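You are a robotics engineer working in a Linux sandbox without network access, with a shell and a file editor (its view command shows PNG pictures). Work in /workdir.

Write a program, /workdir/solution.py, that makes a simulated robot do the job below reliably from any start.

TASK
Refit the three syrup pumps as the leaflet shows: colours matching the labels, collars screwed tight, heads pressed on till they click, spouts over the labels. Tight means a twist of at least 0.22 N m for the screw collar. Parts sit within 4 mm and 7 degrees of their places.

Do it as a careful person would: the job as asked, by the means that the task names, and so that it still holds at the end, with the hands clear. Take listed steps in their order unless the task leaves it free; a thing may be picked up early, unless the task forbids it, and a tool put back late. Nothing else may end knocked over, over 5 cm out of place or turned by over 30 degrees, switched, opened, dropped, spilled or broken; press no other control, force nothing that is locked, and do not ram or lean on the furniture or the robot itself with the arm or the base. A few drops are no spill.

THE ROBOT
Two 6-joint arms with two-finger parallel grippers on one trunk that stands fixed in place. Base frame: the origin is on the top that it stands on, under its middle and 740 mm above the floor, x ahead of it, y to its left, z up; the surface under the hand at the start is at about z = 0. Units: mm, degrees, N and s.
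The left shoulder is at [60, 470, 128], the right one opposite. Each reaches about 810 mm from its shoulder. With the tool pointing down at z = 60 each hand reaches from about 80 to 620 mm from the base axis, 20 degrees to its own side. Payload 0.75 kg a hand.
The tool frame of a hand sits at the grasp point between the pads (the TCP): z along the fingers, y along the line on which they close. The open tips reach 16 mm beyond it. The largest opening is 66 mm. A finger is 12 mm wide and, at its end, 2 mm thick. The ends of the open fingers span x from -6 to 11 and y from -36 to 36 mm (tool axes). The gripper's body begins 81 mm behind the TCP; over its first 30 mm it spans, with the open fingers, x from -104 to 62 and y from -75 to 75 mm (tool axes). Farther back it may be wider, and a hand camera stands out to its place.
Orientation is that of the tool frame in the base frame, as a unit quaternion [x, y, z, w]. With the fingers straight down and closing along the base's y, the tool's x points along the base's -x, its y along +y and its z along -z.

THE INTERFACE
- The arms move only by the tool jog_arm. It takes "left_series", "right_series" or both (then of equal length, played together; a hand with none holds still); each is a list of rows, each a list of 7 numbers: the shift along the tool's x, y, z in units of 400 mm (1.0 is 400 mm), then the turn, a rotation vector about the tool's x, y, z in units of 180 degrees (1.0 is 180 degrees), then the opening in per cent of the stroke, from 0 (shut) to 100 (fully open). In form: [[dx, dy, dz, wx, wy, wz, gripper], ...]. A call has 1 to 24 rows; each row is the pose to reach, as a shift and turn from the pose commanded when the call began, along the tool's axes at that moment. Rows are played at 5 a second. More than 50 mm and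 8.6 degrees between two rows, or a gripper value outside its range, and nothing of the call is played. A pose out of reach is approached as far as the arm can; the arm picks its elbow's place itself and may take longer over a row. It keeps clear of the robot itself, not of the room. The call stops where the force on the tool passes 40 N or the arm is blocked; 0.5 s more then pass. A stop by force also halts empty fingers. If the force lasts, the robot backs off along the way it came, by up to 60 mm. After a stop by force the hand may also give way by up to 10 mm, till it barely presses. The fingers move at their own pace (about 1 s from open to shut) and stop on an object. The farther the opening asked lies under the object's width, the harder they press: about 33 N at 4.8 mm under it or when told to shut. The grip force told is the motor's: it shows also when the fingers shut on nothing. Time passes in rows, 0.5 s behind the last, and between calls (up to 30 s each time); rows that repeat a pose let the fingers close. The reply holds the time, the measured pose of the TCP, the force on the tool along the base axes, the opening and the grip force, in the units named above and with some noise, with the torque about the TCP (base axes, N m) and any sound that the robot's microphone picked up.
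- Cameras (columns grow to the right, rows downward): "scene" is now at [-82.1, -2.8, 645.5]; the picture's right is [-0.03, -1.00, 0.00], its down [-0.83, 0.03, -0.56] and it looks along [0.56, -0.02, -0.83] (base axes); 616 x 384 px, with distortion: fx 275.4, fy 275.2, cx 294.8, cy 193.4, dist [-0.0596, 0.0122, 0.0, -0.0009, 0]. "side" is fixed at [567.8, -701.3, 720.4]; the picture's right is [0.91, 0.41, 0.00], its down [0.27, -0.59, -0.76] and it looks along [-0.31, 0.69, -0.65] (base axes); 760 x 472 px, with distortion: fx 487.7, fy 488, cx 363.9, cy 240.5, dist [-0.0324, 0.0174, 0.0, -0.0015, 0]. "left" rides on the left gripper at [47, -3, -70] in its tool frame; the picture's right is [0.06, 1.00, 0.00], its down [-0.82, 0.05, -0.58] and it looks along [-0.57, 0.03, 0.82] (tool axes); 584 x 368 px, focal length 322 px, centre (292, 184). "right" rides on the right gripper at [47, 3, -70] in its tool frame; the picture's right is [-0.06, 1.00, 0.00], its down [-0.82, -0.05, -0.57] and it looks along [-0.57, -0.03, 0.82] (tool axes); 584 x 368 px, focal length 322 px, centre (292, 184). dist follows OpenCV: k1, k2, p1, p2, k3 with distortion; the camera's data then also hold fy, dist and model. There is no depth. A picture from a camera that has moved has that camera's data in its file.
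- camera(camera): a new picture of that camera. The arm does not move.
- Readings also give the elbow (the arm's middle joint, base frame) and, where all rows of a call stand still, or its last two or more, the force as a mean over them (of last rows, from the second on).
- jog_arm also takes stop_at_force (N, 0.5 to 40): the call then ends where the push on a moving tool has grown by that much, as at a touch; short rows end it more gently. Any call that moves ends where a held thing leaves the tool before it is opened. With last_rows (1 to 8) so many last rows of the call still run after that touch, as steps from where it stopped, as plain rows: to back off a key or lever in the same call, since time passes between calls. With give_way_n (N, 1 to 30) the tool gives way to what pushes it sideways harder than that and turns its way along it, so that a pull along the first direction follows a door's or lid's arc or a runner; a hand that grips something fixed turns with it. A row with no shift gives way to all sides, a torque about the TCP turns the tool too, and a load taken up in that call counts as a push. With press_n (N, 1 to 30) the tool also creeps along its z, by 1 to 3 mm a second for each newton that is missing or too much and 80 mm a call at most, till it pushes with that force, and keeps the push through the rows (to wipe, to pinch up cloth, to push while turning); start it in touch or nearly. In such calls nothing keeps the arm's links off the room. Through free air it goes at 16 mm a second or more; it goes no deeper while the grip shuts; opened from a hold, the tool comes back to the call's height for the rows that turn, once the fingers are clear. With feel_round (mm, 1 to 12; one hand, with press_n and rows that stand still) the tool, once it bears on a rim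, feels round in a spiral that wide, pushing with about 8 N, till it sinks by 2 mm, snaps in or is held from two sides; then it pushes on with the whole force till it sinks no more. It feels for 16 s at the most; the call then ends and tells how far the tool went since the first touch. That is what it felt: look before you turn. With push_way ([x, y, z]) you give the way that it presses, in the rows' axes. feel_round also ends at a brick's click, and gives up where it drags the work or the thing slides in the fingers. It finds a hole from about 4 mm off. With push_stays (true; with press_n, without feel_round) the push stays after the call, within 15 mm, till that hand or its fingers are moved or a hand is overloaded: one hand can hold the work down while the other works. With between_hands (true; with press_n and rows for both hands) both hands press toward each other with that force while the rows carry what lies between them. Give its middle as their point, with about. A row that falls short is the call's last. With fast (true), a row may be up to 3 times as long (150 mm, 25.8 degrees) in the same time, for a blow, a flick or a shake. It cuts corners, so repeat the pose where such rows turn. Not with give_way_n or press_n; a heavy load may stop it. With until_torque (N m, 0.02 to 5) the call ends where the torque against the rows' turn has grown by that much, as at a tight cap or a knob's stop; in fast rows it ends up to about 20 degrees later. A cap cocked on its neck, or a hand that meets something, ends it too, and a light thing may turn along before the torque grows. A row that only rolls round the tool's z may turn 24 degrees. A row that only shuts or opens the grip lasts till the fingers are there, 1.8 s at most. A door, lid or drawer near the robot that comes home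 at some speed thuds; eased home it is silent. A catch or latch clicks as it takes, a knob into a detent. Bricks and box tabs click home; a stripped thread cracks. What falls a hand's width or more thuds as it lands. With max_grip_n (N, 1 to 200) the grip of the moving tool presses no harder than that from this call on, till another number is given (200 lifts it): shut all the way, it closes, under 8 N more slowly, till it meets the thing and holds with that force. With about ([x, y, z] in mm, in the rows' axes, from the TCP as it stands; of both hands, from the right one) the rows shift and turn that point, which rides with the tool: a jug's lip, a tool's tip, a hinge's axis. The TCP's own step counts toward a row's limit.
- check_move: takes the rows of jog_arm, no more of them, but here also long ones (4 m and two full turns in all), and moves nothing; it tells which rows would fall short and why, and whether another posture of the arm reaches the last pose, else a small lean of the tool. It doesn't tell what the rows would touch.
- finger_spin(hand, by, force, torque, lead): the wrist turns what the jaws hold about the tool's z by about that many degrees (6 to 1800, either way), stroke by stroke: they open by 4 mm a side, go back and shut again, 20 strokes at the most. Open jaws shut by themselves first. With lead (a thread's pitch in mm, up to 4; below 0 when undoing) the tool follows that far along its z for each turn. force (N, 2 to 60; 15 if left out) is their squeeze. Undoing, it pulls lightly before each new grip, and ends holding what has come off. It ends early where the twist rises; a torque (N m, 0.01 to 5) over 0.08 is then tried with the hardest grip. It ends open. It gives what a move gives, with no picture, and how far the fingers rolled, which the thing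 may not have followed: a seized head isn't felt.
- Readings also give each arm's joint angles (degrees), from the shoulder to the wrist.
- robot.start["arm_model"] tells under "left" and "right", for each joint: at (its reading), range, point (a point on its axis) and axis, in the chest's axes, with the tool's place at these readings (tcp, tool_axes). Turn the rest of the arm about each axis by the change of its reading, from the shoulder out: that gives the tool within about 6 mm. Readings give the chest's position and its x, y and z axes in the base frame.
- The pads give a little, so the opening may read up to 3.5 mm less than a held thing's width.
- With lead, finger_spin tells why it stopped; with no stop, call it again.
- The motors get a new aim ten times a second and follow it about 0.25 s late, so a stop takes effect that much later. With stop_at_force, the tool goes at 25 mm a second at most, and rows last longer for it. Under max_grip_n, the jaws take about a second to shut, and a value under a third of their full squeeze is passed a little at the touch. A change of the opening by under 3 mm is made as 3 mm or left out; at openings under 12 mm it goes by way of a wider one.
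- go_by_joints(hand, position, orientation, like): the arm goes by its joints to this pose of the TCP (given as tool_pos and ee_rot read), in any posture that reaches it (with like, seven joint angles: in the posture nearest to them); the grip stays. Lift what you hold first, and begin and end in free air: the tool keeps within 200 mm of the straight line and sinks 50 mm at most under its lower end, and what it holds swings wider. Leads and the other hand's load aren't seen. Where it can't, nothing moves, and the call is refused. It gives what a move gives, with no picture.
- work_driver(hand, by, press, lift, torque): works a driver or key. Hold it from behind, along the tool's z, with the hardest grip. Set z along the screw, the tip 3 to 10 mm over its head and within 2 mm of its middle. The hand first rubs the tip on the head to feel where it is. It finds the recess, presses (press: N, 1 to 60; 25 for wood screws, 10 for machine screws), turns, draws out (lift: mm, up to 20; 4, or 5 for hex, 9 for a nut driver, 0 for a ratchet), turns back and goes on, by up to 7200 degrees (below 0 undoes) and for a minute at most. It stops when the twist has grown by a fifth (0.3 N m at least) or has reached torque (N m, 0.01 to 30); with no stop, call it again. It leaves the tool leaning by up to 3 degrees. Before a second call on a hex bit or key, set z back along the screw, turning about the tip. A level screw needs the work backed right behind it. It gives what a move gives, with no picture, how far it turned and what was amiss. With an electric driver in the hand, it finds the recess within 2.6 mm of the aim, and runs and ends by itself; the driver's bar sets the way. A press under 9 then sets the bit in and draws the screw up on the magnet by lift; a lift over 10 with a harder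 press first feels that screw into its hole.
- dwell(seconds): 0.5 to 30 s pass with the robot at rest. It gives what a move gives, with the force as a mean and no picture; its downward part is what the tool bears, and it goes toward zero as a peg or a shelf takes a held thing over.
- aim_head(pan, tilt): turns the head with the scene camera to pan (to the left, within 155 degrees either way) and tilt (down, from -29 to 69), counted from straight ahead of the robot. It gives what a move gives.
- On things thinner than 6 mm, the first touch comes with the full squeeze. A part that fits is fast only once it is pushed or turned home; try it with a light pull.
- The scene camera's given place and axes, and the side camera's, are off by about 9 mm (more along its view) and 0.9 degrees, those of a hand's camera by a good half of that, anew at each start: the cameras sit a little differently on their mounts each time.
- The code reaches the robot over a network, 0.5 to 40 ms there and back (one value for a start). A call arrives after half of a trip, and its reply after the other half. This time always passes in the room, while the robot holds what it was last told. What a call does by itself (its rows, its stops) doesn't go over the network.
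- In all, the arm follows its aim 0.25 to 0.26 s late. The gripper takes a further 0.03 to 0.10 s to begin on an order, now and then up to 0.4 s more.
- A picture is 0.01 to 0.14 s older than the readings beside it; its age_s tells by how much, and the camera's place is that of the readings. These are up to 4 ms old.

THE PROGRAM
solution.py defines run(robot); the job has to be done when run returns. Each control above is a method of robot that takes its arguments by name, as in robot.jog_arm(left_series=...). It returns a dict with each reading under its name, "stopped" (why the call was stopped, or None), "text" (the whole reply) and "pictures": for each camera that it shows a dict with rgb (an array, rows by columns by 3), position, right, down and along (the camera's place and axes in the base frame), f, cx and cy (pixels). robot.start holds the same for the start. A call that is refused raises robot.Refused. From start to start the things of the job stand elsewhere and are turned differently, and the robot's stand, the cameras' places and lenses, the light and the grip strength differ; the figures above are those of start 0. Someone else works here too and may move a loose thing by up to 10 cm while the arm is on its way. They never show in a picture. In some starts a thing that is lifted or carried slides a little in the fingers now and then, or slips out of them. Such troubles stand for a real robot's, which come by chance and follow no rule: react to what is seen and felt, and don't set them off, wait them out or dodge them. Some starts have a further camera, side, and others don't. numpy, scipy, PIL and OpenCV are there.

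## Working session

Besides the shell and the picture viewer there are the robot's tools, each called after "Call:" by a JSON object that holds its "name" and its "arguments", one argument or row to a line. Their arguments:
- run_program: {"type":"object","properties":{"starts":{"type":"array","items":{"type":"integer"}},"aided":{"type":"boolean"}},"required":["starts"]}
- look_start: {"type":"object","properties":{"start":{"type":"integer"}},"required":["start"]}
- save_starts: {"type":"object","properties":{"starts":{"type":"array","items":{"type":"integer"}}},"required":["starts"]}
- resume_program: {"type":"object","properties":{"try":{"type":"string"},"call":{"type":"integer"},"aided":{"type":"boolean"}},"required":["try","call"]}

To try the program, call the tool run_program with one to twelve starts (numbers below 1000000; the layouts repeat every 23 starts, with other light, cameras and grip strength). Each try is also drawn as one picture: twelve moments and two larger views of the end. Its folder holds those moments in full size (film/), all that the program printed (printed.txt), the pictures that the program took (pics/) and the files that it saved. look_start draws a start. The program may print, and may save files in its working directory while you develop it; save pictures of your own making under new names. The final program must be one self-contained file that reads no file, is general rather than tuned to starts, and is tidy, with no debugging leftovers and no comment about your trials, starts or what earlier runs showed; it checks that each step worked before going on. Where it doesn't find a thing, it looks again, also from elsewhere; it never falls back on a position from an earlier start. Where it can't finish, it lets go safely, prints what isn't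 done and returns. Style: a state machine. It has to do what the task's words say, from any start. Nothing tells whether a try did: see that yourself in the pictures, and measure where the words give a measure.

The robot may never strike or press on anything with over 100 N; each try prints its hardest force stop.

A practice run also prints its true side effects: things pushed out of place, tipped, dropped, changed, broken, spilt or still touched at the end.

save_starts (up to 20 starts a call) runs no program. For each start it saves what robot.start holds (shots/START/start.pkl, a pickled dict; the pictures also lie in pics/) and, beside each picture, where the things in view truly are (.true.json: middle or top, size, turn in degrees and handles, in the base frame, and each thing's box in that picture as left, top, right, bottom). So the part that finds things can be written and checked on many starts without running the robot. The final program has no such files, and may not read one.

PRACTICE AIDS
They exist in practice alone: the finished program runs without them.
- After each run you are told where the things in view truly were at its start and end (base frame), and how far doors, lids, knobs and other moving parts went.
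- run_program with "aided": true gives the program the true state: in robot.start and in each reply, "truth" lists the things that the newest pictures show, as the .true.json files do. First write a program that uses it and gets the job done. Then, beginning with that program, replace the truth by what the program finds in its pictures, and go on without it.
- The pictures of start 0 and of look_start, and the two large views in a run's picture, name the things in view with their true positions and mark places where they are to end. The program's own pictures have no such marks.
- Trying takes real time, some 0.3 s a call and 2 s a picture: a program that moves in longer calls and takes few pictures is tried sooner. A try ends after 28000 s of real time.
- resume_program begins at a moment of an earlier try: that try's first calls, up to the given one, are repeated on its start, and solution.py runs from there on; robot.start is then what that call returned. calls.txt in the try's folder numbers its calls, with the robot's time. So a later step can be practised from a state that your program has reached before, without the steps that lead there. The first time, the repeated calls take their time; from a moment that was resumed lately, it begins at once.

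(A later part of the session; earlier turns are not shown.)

```bash
cd /workdir && cat dev/f2.py dev/f4.py dev/logger.py dev/lib.py dev/d1.py dev/q1.py dev/dd.py dev/ed.py
```

```text
from f1 import *
COIL=Solid([(7.0,z) for z in np.linspace(0.5,39.5,14)],None,ribbed=True)
def parts(view,kind,pose,shifts,slack):
    g=by_grain(view,COIL if kind is SPRING else kind.shape,pose,shifts,max(slack,1.0*(kind is SPRING)))
    return g,(by_tone(view,kind.shape,pose,shifts) if kind.shape.tone else g)
def cue(view,kind,pose,shifts): return np.mean(parts(view,kind,pose,shifts,1.2),0)
Z=np.array([[0,0,0],[1.5,0,0]])
def final(view,kind,pose): return np.array(parts(view,kind,pose,Z,0.3))[:,0]
def hide_known(d,v,high):
    v=copy.copy(v); v.clear=v.clear.copy()
    v.hide_balls(np.vstack([MAST_BALLS,[0,0,30,55],[60,470,40,75],[60,-470,40,75]]))
    if not high: v.hide(v.station(np.array(list(itertools.product(*zip(-STATION_HALF-1,STATION_HALF+1),(0,STATION_TOP))))))
    for c in COLOURS: v.hide((v.station*Pose(NECKS[c]))(NECK.shape.skin))
    for t in truths(d,v):
        c=np.array(t['centre'],float)
        if norm(c-d['c'])>8 and max(t['size'])<120 and t['tilt']<3 and t['foot_top_z'][0]>3 and t['foot_top_z'][0]<20:
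            v.hide(c+np.array([[r*np.cos(a),r*np.sin(a),z] for r in [t['size'][0]*.6] for a in np.arange(8)*.785 for z in(-t['size'][2]/2,t['size'][2]/2)]))
    return v
def tiles(v,kind,h):
    T=80; out=[]; R=rests(kind); sh=grid(T/2,2.5)
    for x in np.arange(-100,600,T):
        for y in np.arange(-560,561,T):
            c=np.array([x,y,h],float); pts=c+sh+10*UP
            if h>50:
                ok=(abs(v.station.inverse()(pts)[:,:2])<STATION_HALF).all(1)
            else: ok=norm(pts-v.pose.at,axis=1)<420
            px=v.project(pts)[:,None]; ok&=sample(v.clear,px)[:,0]>.5
            if kind.shape.tone: 
                t=cv2.dilate(v.tone(kind.shape.tone)*v.clear,DISC,iterations=3); ok&=sample(t,px)[:,0]>.5
            if ok.sum()<8: continue
            s=sh[ok]; s=np.vstack([s[0],s[0]+[2.5,0,0],s])
            sc,p=scan(v,kind,[Pose(c)*r for r in R],s,cue)
            if sc>.2:
                f=Fit([v],kind.shape,p,freedom(2,4,pivot=p.axes[:,2]*kind.shape.height/2),(4,3,2)); g=final(v,kind,f.pose)
                out.append((g.mean(),f.pose,sc,*g,f.quality))
    return out
if __name__=='__main__':
  for kn in sys.argv[1:]:
    for d in drops(kind=kn):
        k=d['k']
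        for v in d['views'][:2]:
            if v.shows(d['c']+grid(10,5))<.5: continue
            t0=time.time(); F=sum((tiles(hide_known(d,v,h>50),k,h) for h in(0,101)),[]); F.sort(key=lambda f:-f[0])
            same=[np.array(t['centre']) for t in truths(d,v) if t['name']==d['truth']['name']]+[d['c']]
            def near(p,c): 
                m=p(k.shape.height/2*UP); return norm(v.project(m)-v.project(c))*norm(c-v.pose.at)/322<25
            tr=[f for f in F if near(f[1],d['c'])]; fa=[f for f in F if not any(near(f[1],c) for c in same)]
            fmt=lambda f:'%.2f (c%.2f g%.2f t%.2f q%.2f)'%(f[0],*f[2:])
            print(d['run'][-1:],v.n,k.name[-6:],d['truth']['tilt'],fmt(tr[0]) if tr else '-','|',fmt(fa[0])+str(fa[0][1](k.shape.height/2*UP).round()) if fa else '-',flush=True)
from f2 import *
def likeness(views,kind,pose,shifts,slack=1.2):
    return np.mean([np.mean(parts(v,kind,pose,shifts,slack),0) for v in views],0)
CUBE=grid(1,1,np.eye(3))
def settle(views,kind,pose):
    mid=Pose(kind.shape.height/2*UP)
    for step in (12,8,5,3):
        c=pose*mid
        G=[c.moved(np.r_[0,0,0,t])*mid.inverse() for t in rad(step)*np.vstack([np.zeros(3),np.eye(3),-np.eye(3)])*min(1,50/kind.shape.height)]
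        s,pose=scan(views,kind,G,grid(2,1,np.eye(3))*(step/8),likeness)
    return s,pose
def locate(views,kind,place):
    R=[Pose(place)*r for r in rests(kind)]
    sh=np.vstack([grid(15,2.5)+h*UP for h in(0,6.5,13)])
    groups={}
    for r in R: groups.setdefault(tuple(r.axes[2].round(2)),[]).append(r)
    out=[]
    for g in groups.values():
        s0,p=scan(views,kind,g,sh,likeness)
        s1,p=settle(views,kind,p)
        f=Fit(views,kind.shape,p,freedom(2,4,pivot=p.axes[:,2]*kind.shape.height/2),(4,3,2))
        out.append((likeness(views,kind,f.pose,Z,.3)[0],f.pose,s0,s1,f.quality,p))
    return sorted(out,key=lambda o:-o[0])
if __name__=='__main__':
  ims=[]
  for kn in sys.argv[2:]:
    for d in drops(kind=kn):
        k=d['k']; V=d['views'][1:]
        if len(V)<2: continue
        t0=time.time(); O=locate(V,k,np.r_[d['c'][:2]+[4,-3],101*(d['c'][2]>100)]); o=O[0]; tl=lambda p:deg(np.arccos(p.axes[2,2]))
        print(d['run'][-1:],V[0].n,k.name[-6:],len(V),'tilt',d['truth']['tilt'],'%.0f %.0f'%(tl(o[1]),tl(o[5])),(o[1](k.shape.height/2*UP)-d['c']).round(),'%.2f (%.2f %.2f q%.2f)'%(o[0],*o[2:5]),'next',*['%.0f:%.2f'%(tl(x[1]),x[0]) for x in O[1:]],'%.0fs'%(time.time()-t0),flush=True)
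        for v in V[:2]: ims.append(crop(draw(v,[(k.shape,o[1])],2,.6),v,d['c'],2,100,100))
  mont(ims,8,sys.argv[1])


import pickle, time, os, traceback
np.set_printoptions(precision=1,suppress=True,linewidth=200)
class Logged:
    """dev only: logs the calls; pickles as nothing"""
    def __init__(s,r):
        s.r=r; s.start=r.start; s.Refused=r.Refused; s.log=[]; s.t0=time.time(); s.n=0; s.views=[]; s.tag=''; s.job=''; s.out=open('notes.txt','w'); s.last={}
    def __getattr__(s,n):
        if n.startswith('__'): raise AttributeError(n)
        def f(**kw):
            rep=getattr(s.r,n)(**kw); s.n+=1; s.last=rep if n!='camera' else s.last; s.truth=rep.get('truth') or []
            s.log.append((s.n,n,kw,{k:v for k,v in rep.items() if k!='pictures'}))
            for l in rep.get('text','').split('\n'):
                if l.startswith(('heard','stopped')) and 'as much as was asked' not in l or 'reach' in l: note('>>',l[:150])
            return rep
        return f
    def save(s):
        pickle.dump(s.log,open('log.pkl','wb')); pickle.dump(s.views,open('views.pkl','wb')); print('calls',s.n,'real %.0f'%(time.time()-s.t0),'cpu %.0f'%time.process_time()); s.out.close()
def note(*a):
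    print(ROBOT.n,*['%.2f'%x if isinstance(x,(float,np.floating)) else x for x in a],file=ROBOT.out,flush=True)
def _pp(p): return p and (p.at.copy(),p.axes.copy())
_look=Arm.look
def _logged_look(self):
    v=_look(self); m=ROBOT.machine
    ROBOT.views.append(dict(n=ROBOT.n,side=self.side,jpg=cv2.imencode('.png',v.rgb)[1] if 0 else None,pose=_pp(v.pose),tool=_pp(v.tool),gap=self.gap,tag=ROBOT.tag,job=ROBOT.job,
        held=_pp(m.held),station=_pp(m.cell.station),focal=v.focal,centre=v.centre,thing=_pp(m.thing and m.thing.pose),pic=sum(e[1]=='camera' for e in ROBOT.log))); return v
Arm.look=_logged_look
def held_log(m,v): pass
class _P(pickle.Pickler):
    def persistent_id(s,o):
        if isinstance(o,Logged): return 'ROBOT'
        if isinstance(o,type) and globals().get(o.__name__) is o and o.__module__==Arm.__module__: return 'G:'+o.__name__
        if isinstance(o,View): return 'NONE'
        if isinstance(o,(Kind,Holder,Solid)):
            for k,v in NAMED.items():
                if v is o: return 'N:'+k
NAMED={}
for _k in(NECK,BARREL,SPRING,COLLAR,*PLUNGERS.values(),*HEADS.values()):
    NAMED[_k.name]=_k
    for _a in('shape','stored','seated'): NAMED[_k.name+'.'+_a]=getattr(_k,_a)
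NAMED.update(stand=STAND,board=BOARD)
class _U(pickle.Unpickler):
    def persistent_load(s,p): return ROBOT if p=='ROBOT' else None if p=='NONE' else NAMED[p[2:]] if p[0]=='N' else globals()[p[2:]]
def enter(m,state):
    ROBOT.tag=state.__name__; ROBOT.job=m.jobs and (m.kind.name,m.colour); note('==',ROBOT.tag,*(ROBOT.job if ROBOT.tag=='choose' else ()))
    if ROBOT.tag in('choose','recover','screw','check') and ROBOT.n:
        m.resume=ROBOT.tag
        with open(f'state{ROBOT.n}.pkl','wb') as f: _P(f).dump(m)
_print=print
def print(*a,**k):
    if 'file' not in k and not ROBOT.out.closed: note('!!',*a)
    _print(*a,**k)
def run(robot):
    global ROBOT
    ROBOT=robot=Logged(robot)
    try:
        if os.path.exists('/workdir/dev/resume.txt') and robot.start['time']>0:
            run_,n=open('/workdir/dev/resume.txt').read().split(); m=_U(open(f'/workdir/runs/{run_}/state{n}.pkl','rb')).load(); robot.n=int(n)
            st=pickle.load(open('/workdir/shots/0/start.pkl','rb'))
            for a in m.cell.arms: a.lens=View(st['pictures'][a.side])
            robot.machine=m; m.run(getattr(m,m.resume))
        else: m=robot.machine=Refit(robot); m.run(m.prepare)
    except Exception: traceback.print_exc()
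    finally: robot.save()
import glob,pickle,json,sys,time,os,re
for _f in sorted(glob.glob('/workdir/src/*.py')): exec(open(_f).read())
from mont import mont
np.set_printoptions(precision=2,suppress=True,linewidth=200)
def note(*a): print(*['%.2f'%x if isinstance(x,(float,np.floating)) else x for x in a])
def enter(*a): pass
def held_log(*a): pass
KINDS={k.name:k for k in (BARREL,SPRING,COLLAR,*PLUNGERS.values(),*HEADS.values())}
def draw(view,items,scale=1.0,gamma=0.7):
    im=(255*(view.rgb[:,:,::-1]/255.)**gamma).astype('u1'); im=cv2.resize(im,None,fx=scale,fy=scale,interpolation=cv2.INTER_CUBIC)
    for shape,pose in items:
        for e,t in shape(pose.inverse()(view.pose.at)):
            if len(e):
                for u in view.project(pose(e[:,0])): cv2.circle(im,tuple(np.clip(np.round((u+.5)*scale-.5),-9,9000).astype(int).tolist()),int(scale>2.5),(0,0,255) if t else (0,255,255),-1)
    return im
def crop(im,view,p,scale,w=150,h=None):
    h=h or w; u=((view.project(np.array(p,float))+.5)*scale).astype(int)
    im=cv2.copyMakeBorder(im,h,h,w,w,cv2.BORDER_CONSTANT); u=np.clip(u,0,[im.shape[1]-2*w,im.shape[0]-2*h])
    return im[u[1]:u[1]+2*h,u[0]:u[0]+2*w]
def folder(run):
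    run=str(run); return sorted(glob.glob('/workdir/runs/'+(run if '_' in run else '%03d_*'%int(run))))[0]
def load_views(run,tag=None,ns=None,kind=None):
    out=[]; F=folder(run)
    files=sorted(glob.glob(F+'/pics/*.png'),key=lambda f:int(os.path.basename(f).split('_')[0]))
    files=files[len(files)-sum(e[1]=='camera' for e in pickle.load(open(F+'/log.pkl','rb'))):]
    for d in pickle.load(open(F+'/views.pkl','rb')):
        if tag is not None and d['tag'] not in tag.split(): continue
        if ns is not None and d['n'] not in ns: continue
        if kind is not None and not (d['job'] and kind in d['job'][0]): continue
        f=files[d['pic']-1]; assert d['side'] in f
        at,ax=d['pose']; v=View(dict(rgb=cv2.imread(f)[:,:,::-1],position=at,right=ax[:,0],down=ax[:,1],along=ax[:,2],f=d['focal'][0],cx=d['centre'][0]+.5,cy=d['centre'][1]+.5))
        v.gap=d['gap']; v.n=d['n']; v.tag=d['tag']; v.side=d['side']; v.job=d['job']; v.kind=KINDS[d['job'][0]] if d['job'] else None; v.run=os.path.basename(F)
        for k in('tool','held','station','thing'): setattr(v,k,d[k] and Pose(*d[k]))
        for sg in(1,-1): v.hide(v.tool((FINGER_HULL+[0,v.gap/2,0])*[1,sg,1]))
        out.append(v)
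    return out
def seat_of(v,h): return v.station*Pose(NECKS[v.job[1]]+h*UP,rot_z(np.pi))
def plot(x,ys,lo,hi,title='',w=250,h=160,xt=5,yt=.2):
    im=np.full((h,w,3),255,'u1'); X=lambda v:((v-x[0])/(x[-1]-x[0])*(w-1)).astype(int); Y=lambda v:((hi-np.array(v))/(hi-lo)*(h-1)).astype(int)
    for t in np.arange(np.ceil(x[0]/xt)*xt,x[-1],xt): im[:,X(t)]=120 if abs(t)<1e-6 else 225
    for t in np.arange(np.ceil(lo/yt)*yt,hi,yt): im[min(Y(t),h-1)]=120 if abs(t)<1e-6 else 225
    for y,c in zip(ys,[(200,0,0),(0,0,220),(0,150,0),(0,150,200),(150,0,150)]*9): cv2.polylines(im,[np.c_[X(x),Y(y)].astype(np.int32)],False,c)
    cv2.putText(im,title,(3,13),0,.45,(0,0,0)); im[-1]=im[:,-1]=0
    return im
def load_log(run): return {e[0]:e for e in pickle.load(open(folder(run)+'/log.pkl','rb'))}
class FakeRobot:
    class Refused(Exception): pass
    def __init__(s,k=0): s.start=pickle.load(open(f'/workdir/shots/{k}/start.pkl','rb'))
NAMED={}
for _k in(NECK,BARREL,SPRING,COLLAR,*PLUNGERS.values(),*HEADS.values()):
    NAMED[_k.name]=_k
    for _a in('shape','stored','seated'): NAMED[_k.name+'.'+_a]=getattr(_k,_a)
NAMED.update(stand=STAND,board=BOARD)
class _U(pickle.Unpickler):
    def persistent_load(s,p): return FakeRobot() if p=='ROBOT' else None if p=='NONE' else NAMED[p[2:]] if p[0]=='N' else globals()[p[2:]]
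def load_state(run,n):
    F=folder(run); n=max(k for k in(int(re.findall(r'state(\d+)',f)[0]) for f in glob.glob(F+'/state*.pkl')) if k<=n)
    m=_U(open(F+f'/state{n}.pkl','rb')).load()
    for a in m.cell.arms: a.lens=View(m.robot.start['pictures'][a.side])
    return m


class Dropper(Refit):
    def choose(self):
        if not hasattr(self,'drops'):
            self.drops=[]; self.rng=np.random.default_rng(int(self.robot.start['left_tool_pos'][0]*10)%1000)
            cell=self.cell; arm=cell.arms[1]; Q=[]
            for _ in range(900):
                if len(Q)>=70: break
                r=self.rng
                b=r.uniform(-10,80); d=r.uniform(130,260); p=arm.kin.shoulder*[1,1,0]+rot_z(rad(b))[:,0]*d+UP*r.uniform(15,90)
                tool=Pose(p,tool_down(rad(r.uniform(-180,180)),rad(r.uniform(0,35)))); q=arm.kin.inverse(tool)
                if q is None or arm.kin.margin(q)<rad(3): continue
                c=cell.clearances(arm,q,46)[0]
                if not (-40<c[-3]<40 or q[2]>rad(148)): continue
                into=arm.kin.forward(arm.joints).inverse(); rows=[]
                for s in (0.5,0.8,1):
                    st=into*arm.kin.forward(arm.joints+(q-arm.joints)*s); rows.append([*(st.at/400),*(vec_of(st.axes)/np.pi),70])
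                try: t=self.robot.check_move(right_series=np.array(rows).tolist())['text']
                except self.robot.Refused as e: t='REF '+str(e)
                Q.append((q,c[-3],t))
            pickle.dump(Q,open('checks.pkl','wb'))
            self.jobs=[j for k in range(3) for j in JOBS[k::3]]
        if not self.jobs: return self.finish
        return Refit.choose(self)
    def carry(self):
        arm,berth=self.arm,self.berth(); r=self.rng
        _, self.spin = best_of([0.0] if self.kind.shape.spout else TURNS, lambda spin: place_cost(self.cell, arm, self.kind, berth, spun(berth.pose, spin) * self.held.inverse()))
        old=arm.follow; got=[]; tool=self.lookout(); self.cell.park(self.cell.other(arm)); arm.follow=got.append
        try: self.cell.travel(arm,arm.solve(tool))
        finally: del arm.follow
        path=got[0]; k=int(r.integers(1,len(path)+1)); 
        if k>14: arm.follow(path[:k-10]); path=path[k-10:]; k=10
        path=path[:k+2]
        def jog(rows,**o):
            rows=[[*row,0 if i<k-1 else 100*(self.kind.width+8)/STROKE] for i,row in enumerate(np.array(rows,float).tolist())]
            arm.read(self.robot.jog_arm(**{arm.side+'_series':rows},**o))
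        arm.jog=jog; arm.play(path+path[-1:]*3); del arm.jog
        at=(arm.calibration.tool(path[min(k,len(path)-1)])*self.held).at
        self.held,arm.load=None,arm.load[:0]; arm.opening=STROKE; arm.grip(STROKE)
        kind=self.kind; name=kind.name.split()[-1]; col=kind.name.split()[0] if ' ' in kind.name else ''
        rec=dict(kind=kind.name,at=at,n=[],truth=None); self.drops.append(rec)
        def find(tr):
            c=[t for t in tr if name in t['name'] and col in t['name'] and not any(norm(np.array(t['centre'])-o)<12 for o in others)]
            return min(c,key=lambda t:norm(np.array(t['centre'][:2])-at[:2]),default=None)
        others=[t.middle() for t in self.stock.things if t.kind is kind]+[np.array(d['truth']['centre']) for d in self.drops if d['truth'] and d['kind']==kind.name]
        ROBOT.tag='drop'
        try:
            self.cell.withdraw(arm)
            l=self.cell.look_at(np.array([[*at[:2],10.]]),300); t=None
            if l: rec['n'].append(ROBOT.n); t=find(ROBOT.truth)
            if t is None:
                for c in('side','scene'):
                    try: t=t or find(self.robot.camera(camera=c)['truth'])
                    except Exception as e: pass
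            rec['truth']=t
            if t:
                c=np.array(t['centre'],float); self.cell.obstacles.put(len(self.drops),post(c,max(t['size'])/2,t['foot_top_z'][1]))
                for dist,tilts in((200,(0,)),(170,(30,)),(170,(-20,))):
                    if self.cell.look_at(c[None],dist,tilts): rec['n'].append(ROBOT.n)
                    for a in self.cell.arms: a.shunned+=[a.joints]*2
                rec['truth']=find(ROBOT.truth) or t
        except Setback as e: print('drop',e)
        _print('DROP',kind.name,at,t and (rec['truth']['centre'],rec['truth']['tilt'],rec['truth']['foot_top_z']))
        pickle.dump(self.drops,open('drops.pkl','wb'))
        self.jobs.pop(0); self.begin_job()
        return self.choose
    def give_up(self):
        _print('skip',self.kind.name); self.jobs.pop(0); self.begin_job(); return self.choose
    def search(self):
        for k,view in enumerate(self.stock.views(self.kind,self.last_seen)):
            self.stock.note(view)
            if self.stock.of(self.kind): return self.choose
            if k>2: return self.give_up
def enter(m,state):
    ROBOT.tag=state.__name__; ROBOT.job=m.jobs and (m.kind.name,m.colour); note('==',ROBOT.tag)
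Refit0=Refit
def run(robot):
    global ROBOT
    ROBOT=robot=Logged(robot)
    try: m=robot.machine=Dropper(robot); m.run(m.prepare)
    except Exception: traceback.print_exc()
    finally: robot.save()
from lib import *
import sys
LAY=pickle.load(open('lay.pkl','rb'))
def world(i):
    r=FakeRobot(i); cell=Cell(r); st={20:(185,50),21:(235,50),22:(165,0)}.get(i%23,(235,0))
    cell.set_station(Pose([*st,0],rot_z(np.pi*(i%23==22)))); s=Stock(cell)
    for t in LAY[i%23]:
        n=t['name']; c=np.array(t['centre']); f=t['foot_top_z'][0]
        if 'stand' in n: s.put_holder(STAND,Pose(c*[1,1,0],rot_z(rad(t['yaw']))))
        k=KINDS.get(n.replace('pump ','').replace('screw ',''))
        if k:
            ax=rot_z(rad(t['yaw']+(-90 if k.shape.spout else 0))); p=Pose([c[0],c[1],f],ax)
            if k.shape.spout: p.at-=ax[:,0]*18
            s.add(Thing(k,p,STAND if k is BARREL else None if f<1 else BOARD))
    sp=[t for t in s.things if t.holder is BOARD]
    yaw=[t['yaw'] for t in LAY[i%23] if 'spring' in t['name']][0]
    s.put_holder(BOARD,Pose(np.mean([t.pose.at for t in sp],0)*[1,1,0],rot_z(rad(yaw))))
    return cell,s
if __name__=='__main__':
  for i in map(int,sys.argv[1:]):
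    cell,s=world(i); out=[]
    for kind,colour in JOBS:
        b=Berth(cell.seat(colour,kind.release),kind.entry-kind.release,(colour,))
        plans={t:plan_move(cell,t,b) for t in s.of(kind)}
        if not plans: out.append('none'); continue
        c,t=best_of(plans,lambda t:plans[t][0]); t=t or next(iter(plans))
        if c>25 and kind in LOOSE_KINDS: out.append('R%.0f'%plan_relay(cell,t,b)[0])
        else: out.append('%.0f/%s%.0f'%(c,plans[t][1][0].side[0],deg(plans[t][1][2])) if plans[t][1] else 'INF')
        s.drop(t); cell.fitted[colour].append(kind); cell.set_station(cell.station)
    print(i,*out,flush=True)
from lib import *
def drops(runs=('020_start4','020_start5','020_start7','020_start8'),kind=''):
    for run in runs:
        for d in pickle.load(open(folder(run)+'/drops.pkl','rb')):
            if kind in d['kind'] and d['truth'] and d['n']:
                d['run']=run; d['views']=load_views(run,ns=d['n']); d['c']=np.array(d['truth']['centre'],float); d['k']=KINDS[d['kind']]; yield d
if __name__=='__main__':
    ims=[]
    for d in drops(kind=sys.argv[1]):
        for v in d['views'][:int(sys.argv[2])]:
            im=crop(draw(v,[],1.0,0.7),v,d['c'],1.0,int(sys.argv[3]),int(sys.argv[3])); ims.append(im)
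    mont(ims,int(sys.argv[4]),'m1.png')
def sub(f,a,b):
    f='/workdir/src/'+f if '/' not in f else f
    s=open(f).read(); assert s.count(a)==1,(f,s.count(a),a); open(f,'w').write(s.replace(a,b))
def between(f,a,b,new):
    f='/workdir/src/'+f if '/' not in f else f
    s=open(f).read(); assert s.count(a)==1,(f,s.count(a),a); i=s.index(a); j=s.index(b,i+1) if b else len(s); open(f,'w').write(s[:i]+new+s[j:])
K,V,S,C,R,A,L,T,P,M='10_kin.py 12_vision.py 14_shapes.py 16_calib.py 18_room.py 20_arm.py 30_cell.py 34_stock.py 40_plan.py 50_machine.py'.split()
```

View /workdir/start0/pics/000_side.png

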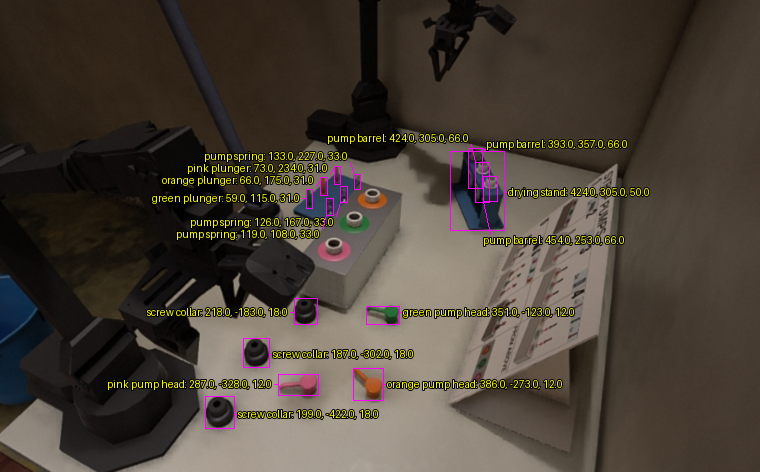

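```bash
cd /workdir && ls runs && ls runs/019_start1 && cat dev/f1.py && cat dev/nt; grep -h "" runs/019_start*/printed.txt | cut -c1-200 | head -60
```

```text
003_start22
004_start0
005_start0
006_start0
006_start1
006_start3
007_start1
008_start1
009_start1
010_start0
011_start0
012_start0
013_start0
014_start0
015_start0
016_start0
017_start0
018_start0
019_start1
019_start2
019_start20
019_start22
020_start4
020_start5
020_start7
020_start8
calls.txt
film
film.png
log.pkl
notes.txt
pics
printed.txt
solution.py
state104.pkl
state105.pkl
state114.pkl
state115.pkl
state125.pkl
state143.pkl
state144.pkl
state149.pkl
state157.pkl
state159.pkl
state177.pkl
state178.pkl
state195.pkl
state196.pkl
state209.pkl
state211.pkl
state213.pkl
state217.pkl
state218.pkl
state220.pkl
state223.pkl
state225.pkl
state226.pkl
state228.pkl
state229.pkl
state231.pkl
state232.pkl
state234.pkl
state235.pkl
state237.pkl
state238.pkl
state240.pkl
state241.pkl
state243.pkl
state65.pkl
state68.pkl
state86.pkl
state87.pkl
views.pkl
from dd import *
RESTS={'barrel':[(83,0)],'spring':[(0,0),(90,0)],'plunger':[(0,0),(94,0)],'collar':[(0,0),(90,0),(112,0),(180,0)],'head':[(0,0),(84,78),(84,-78),(180,0)]}
def rests(kind):
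    sh=kind.shape; out=[]; mid=sh.height/2*UP
    for tilt,spin in RESTS[kind.name.split()[-1]]:
        ax=rot_y(rad(tilt))@rot_z(rad(spin)); p=Pose(-ax@mid,ax); p.at[2]-=p(sh.skin)[:,2].min()
        n=1 if tilt%180==0 and not sh.spout else int(2*np.pi*norm(sh.skin-mid,axis=1).max()/6)
        out+=[Pose(axes=rot_z(2*np.pi*k/n))*p for k in range(n)]
    return out
_tone=View.tone
def tone(self,name):
    if name=='edges':
        if name not in self.tones: self.tones[name]=cv2.dilate(ramp(norm(self.grain(),axis=2),0.4,0.8),DISC,iterations=2).astype(np.float32)
        return self.tones[name]
    return _tone(self,name)
View.tone=tone
def truths(d,v):
    L=d.setdefault('L',load_log(d['run'])); return L[v.n][3]['truth']
if __name__=='__main__':
    ims=[]
    for d in drops(kind=sys.argv[1]):
        for v in d['views'][:1]:
            t=v.tone(d['k'].shape.tone or 'edges'); ims+=[draw(v,[],.55),cv2.resize(np.dstack([255*t*v.clear]*3).astype('u1'),None,fx=.55,fy=.55)]
    mont(ims,4,'m1.png')
#!/bin/bash
# nt RUN FROM TO [extra filter]
awk -v a=$2 -v b=$3 '$1>=a && $1<=b' /workdir/runs/$1/notes.txt | grep -v "== \(grasp\|carry\|insert\|release\|check\|approach\|choose\)${4:+\\|$4}" | cut -c1-${W:-140}
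insert: the left arm can't reach
carry: the barrel can't be brought to its place in this grasp
carry: the left arm was stopped: stopped in row 8 (left hand): the held thing left the tool; the commanded pose is now the measured one
approach: the spring isn't where it was
approach: the left arm was stopped: stopped in row 6 (left hand): the arm was blocked (upper arm on something outside); the commanded pose is now the measured one
approach: the left arm was stopped: stopped in row 1 (left hand): the arm was blocked (upper arm on something outside); the commanded pose is now the measured one
approach: the left arm was stopped: stopped in row 3 (left hand): the arm was blocked; the commanded pose is now the measured one
approach: the left arm was stopped: stopped in row 2 (left hand): the arm was blocked (upper arm on something outside); the commanded pose is now the measured one
approach: the left arm was stopped: stopped in row 2 (left hand): the arm was blocked (upper arm on something outside); the commanded pose is now the measured one
approach: the left arm was stopped: stopped in row 2 (left hand): the arm was blocked (upper arm on something outside); the commanded pose is now the measured one
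approach: the left arm was stopped: stopped in row 2 (left hand): the arm was blocked (upper arm on something outside); the commanded pose is now the measured one
approach: the left arm was stopped: stopped in row 2 (left hand): the arm was blocked (upper arm on something outside); the commanded pose is now the measured one
approach: the left arm was stopped: stopped in row 2 (left hand): the arm was blocked (upper arm on something outside); the commanded pose is now the measured one
Not done: spring (pink pump), orange plunger (orange pump), green plunger (green pump), pink plunger (pink pump), collar (orange pump), collar (green pump), collar (pink pump), orange head (orange pum
calls 247 real 177 cpu 33
Traceback (most recent call last):
  File "solution.py", line 1848, in run
    else: m=robot.machine=Refit(robot); m.run(m.prepare)
                                        ~~~~~^^^^^^^^^^^
  File "solution.py", line 1367, in run
    state = state()
  File "solution.py", line 1391, in prepare
    self.cell.calibrate(arm)
    ~~~~~~~~~~~~~~~~~~~^^^^^
  File "solution.py", line 1066, in calibrate
    view = arm.look()
  File "solution.py", line 1810, in _logged_look
    v=_look(self); m=ROBOT.machine
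  File "solution.py", line 757, in look
    return self.mounted(view, self.calibration.tool(self.calibration.joints_of(view.reported)), self.gap)
                              ~~~~~~~~~~~~~~~~~~~~~^^^^^^^^^^^^^^^^^^^^^^^^^^^^^^^^^^^^^^^^^^^
  File "solution.py", line 584, in tool
    return self.base * self.kin.forward(joints + self.offsets)
                                        ~~~~~~~^~~~~~~~~~~~~~
TypeError: unsupported operand type(s) for +: 'NoneType' and 'float'
calls 53 real 31 cpu 4
grasp: the collar isn't between the fingers
grasp: the collar isn't between the fingers
grasp: the collar isn't between the fingers
grasp: the collar isn't between the fingers
grasp: the collar isn't between the fingers
grasp: the collar isn't between the fingers
grasp: the collar isn't between the fingers
grasp: the collar isn't between the fingers
grasp: the collar isn't between the fingers
grasp: the collar isn't between the fingers
Not done: collar (pink pump), orange head (orange pump), green head (green pump), pink head (pink pump)
calls 479 real 504 cpu 50
carry: the right arm was stopped: stopped in row 14 (right hand): the held thing left the tool; the commanded pose is now the measured one
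approach: the spring isn't where it was
search: the right arm has no free way
approach: the spring isn't where it was
approach: the spring isn't where it was
approach: the spring isn't where it was
approach: the spring isn't where it was
approach: the spring isn't where it was
search: the right arm has no free way
approach: the spring isn't where it was
search: the right arm has no free way
Not done: spring (pink pump), orange plunger (orange pump), green plunger (green pump), pink plunger (pink pump), collar (orange pump), collar (green pump), collar (pink pump), orange head (orange pum
```

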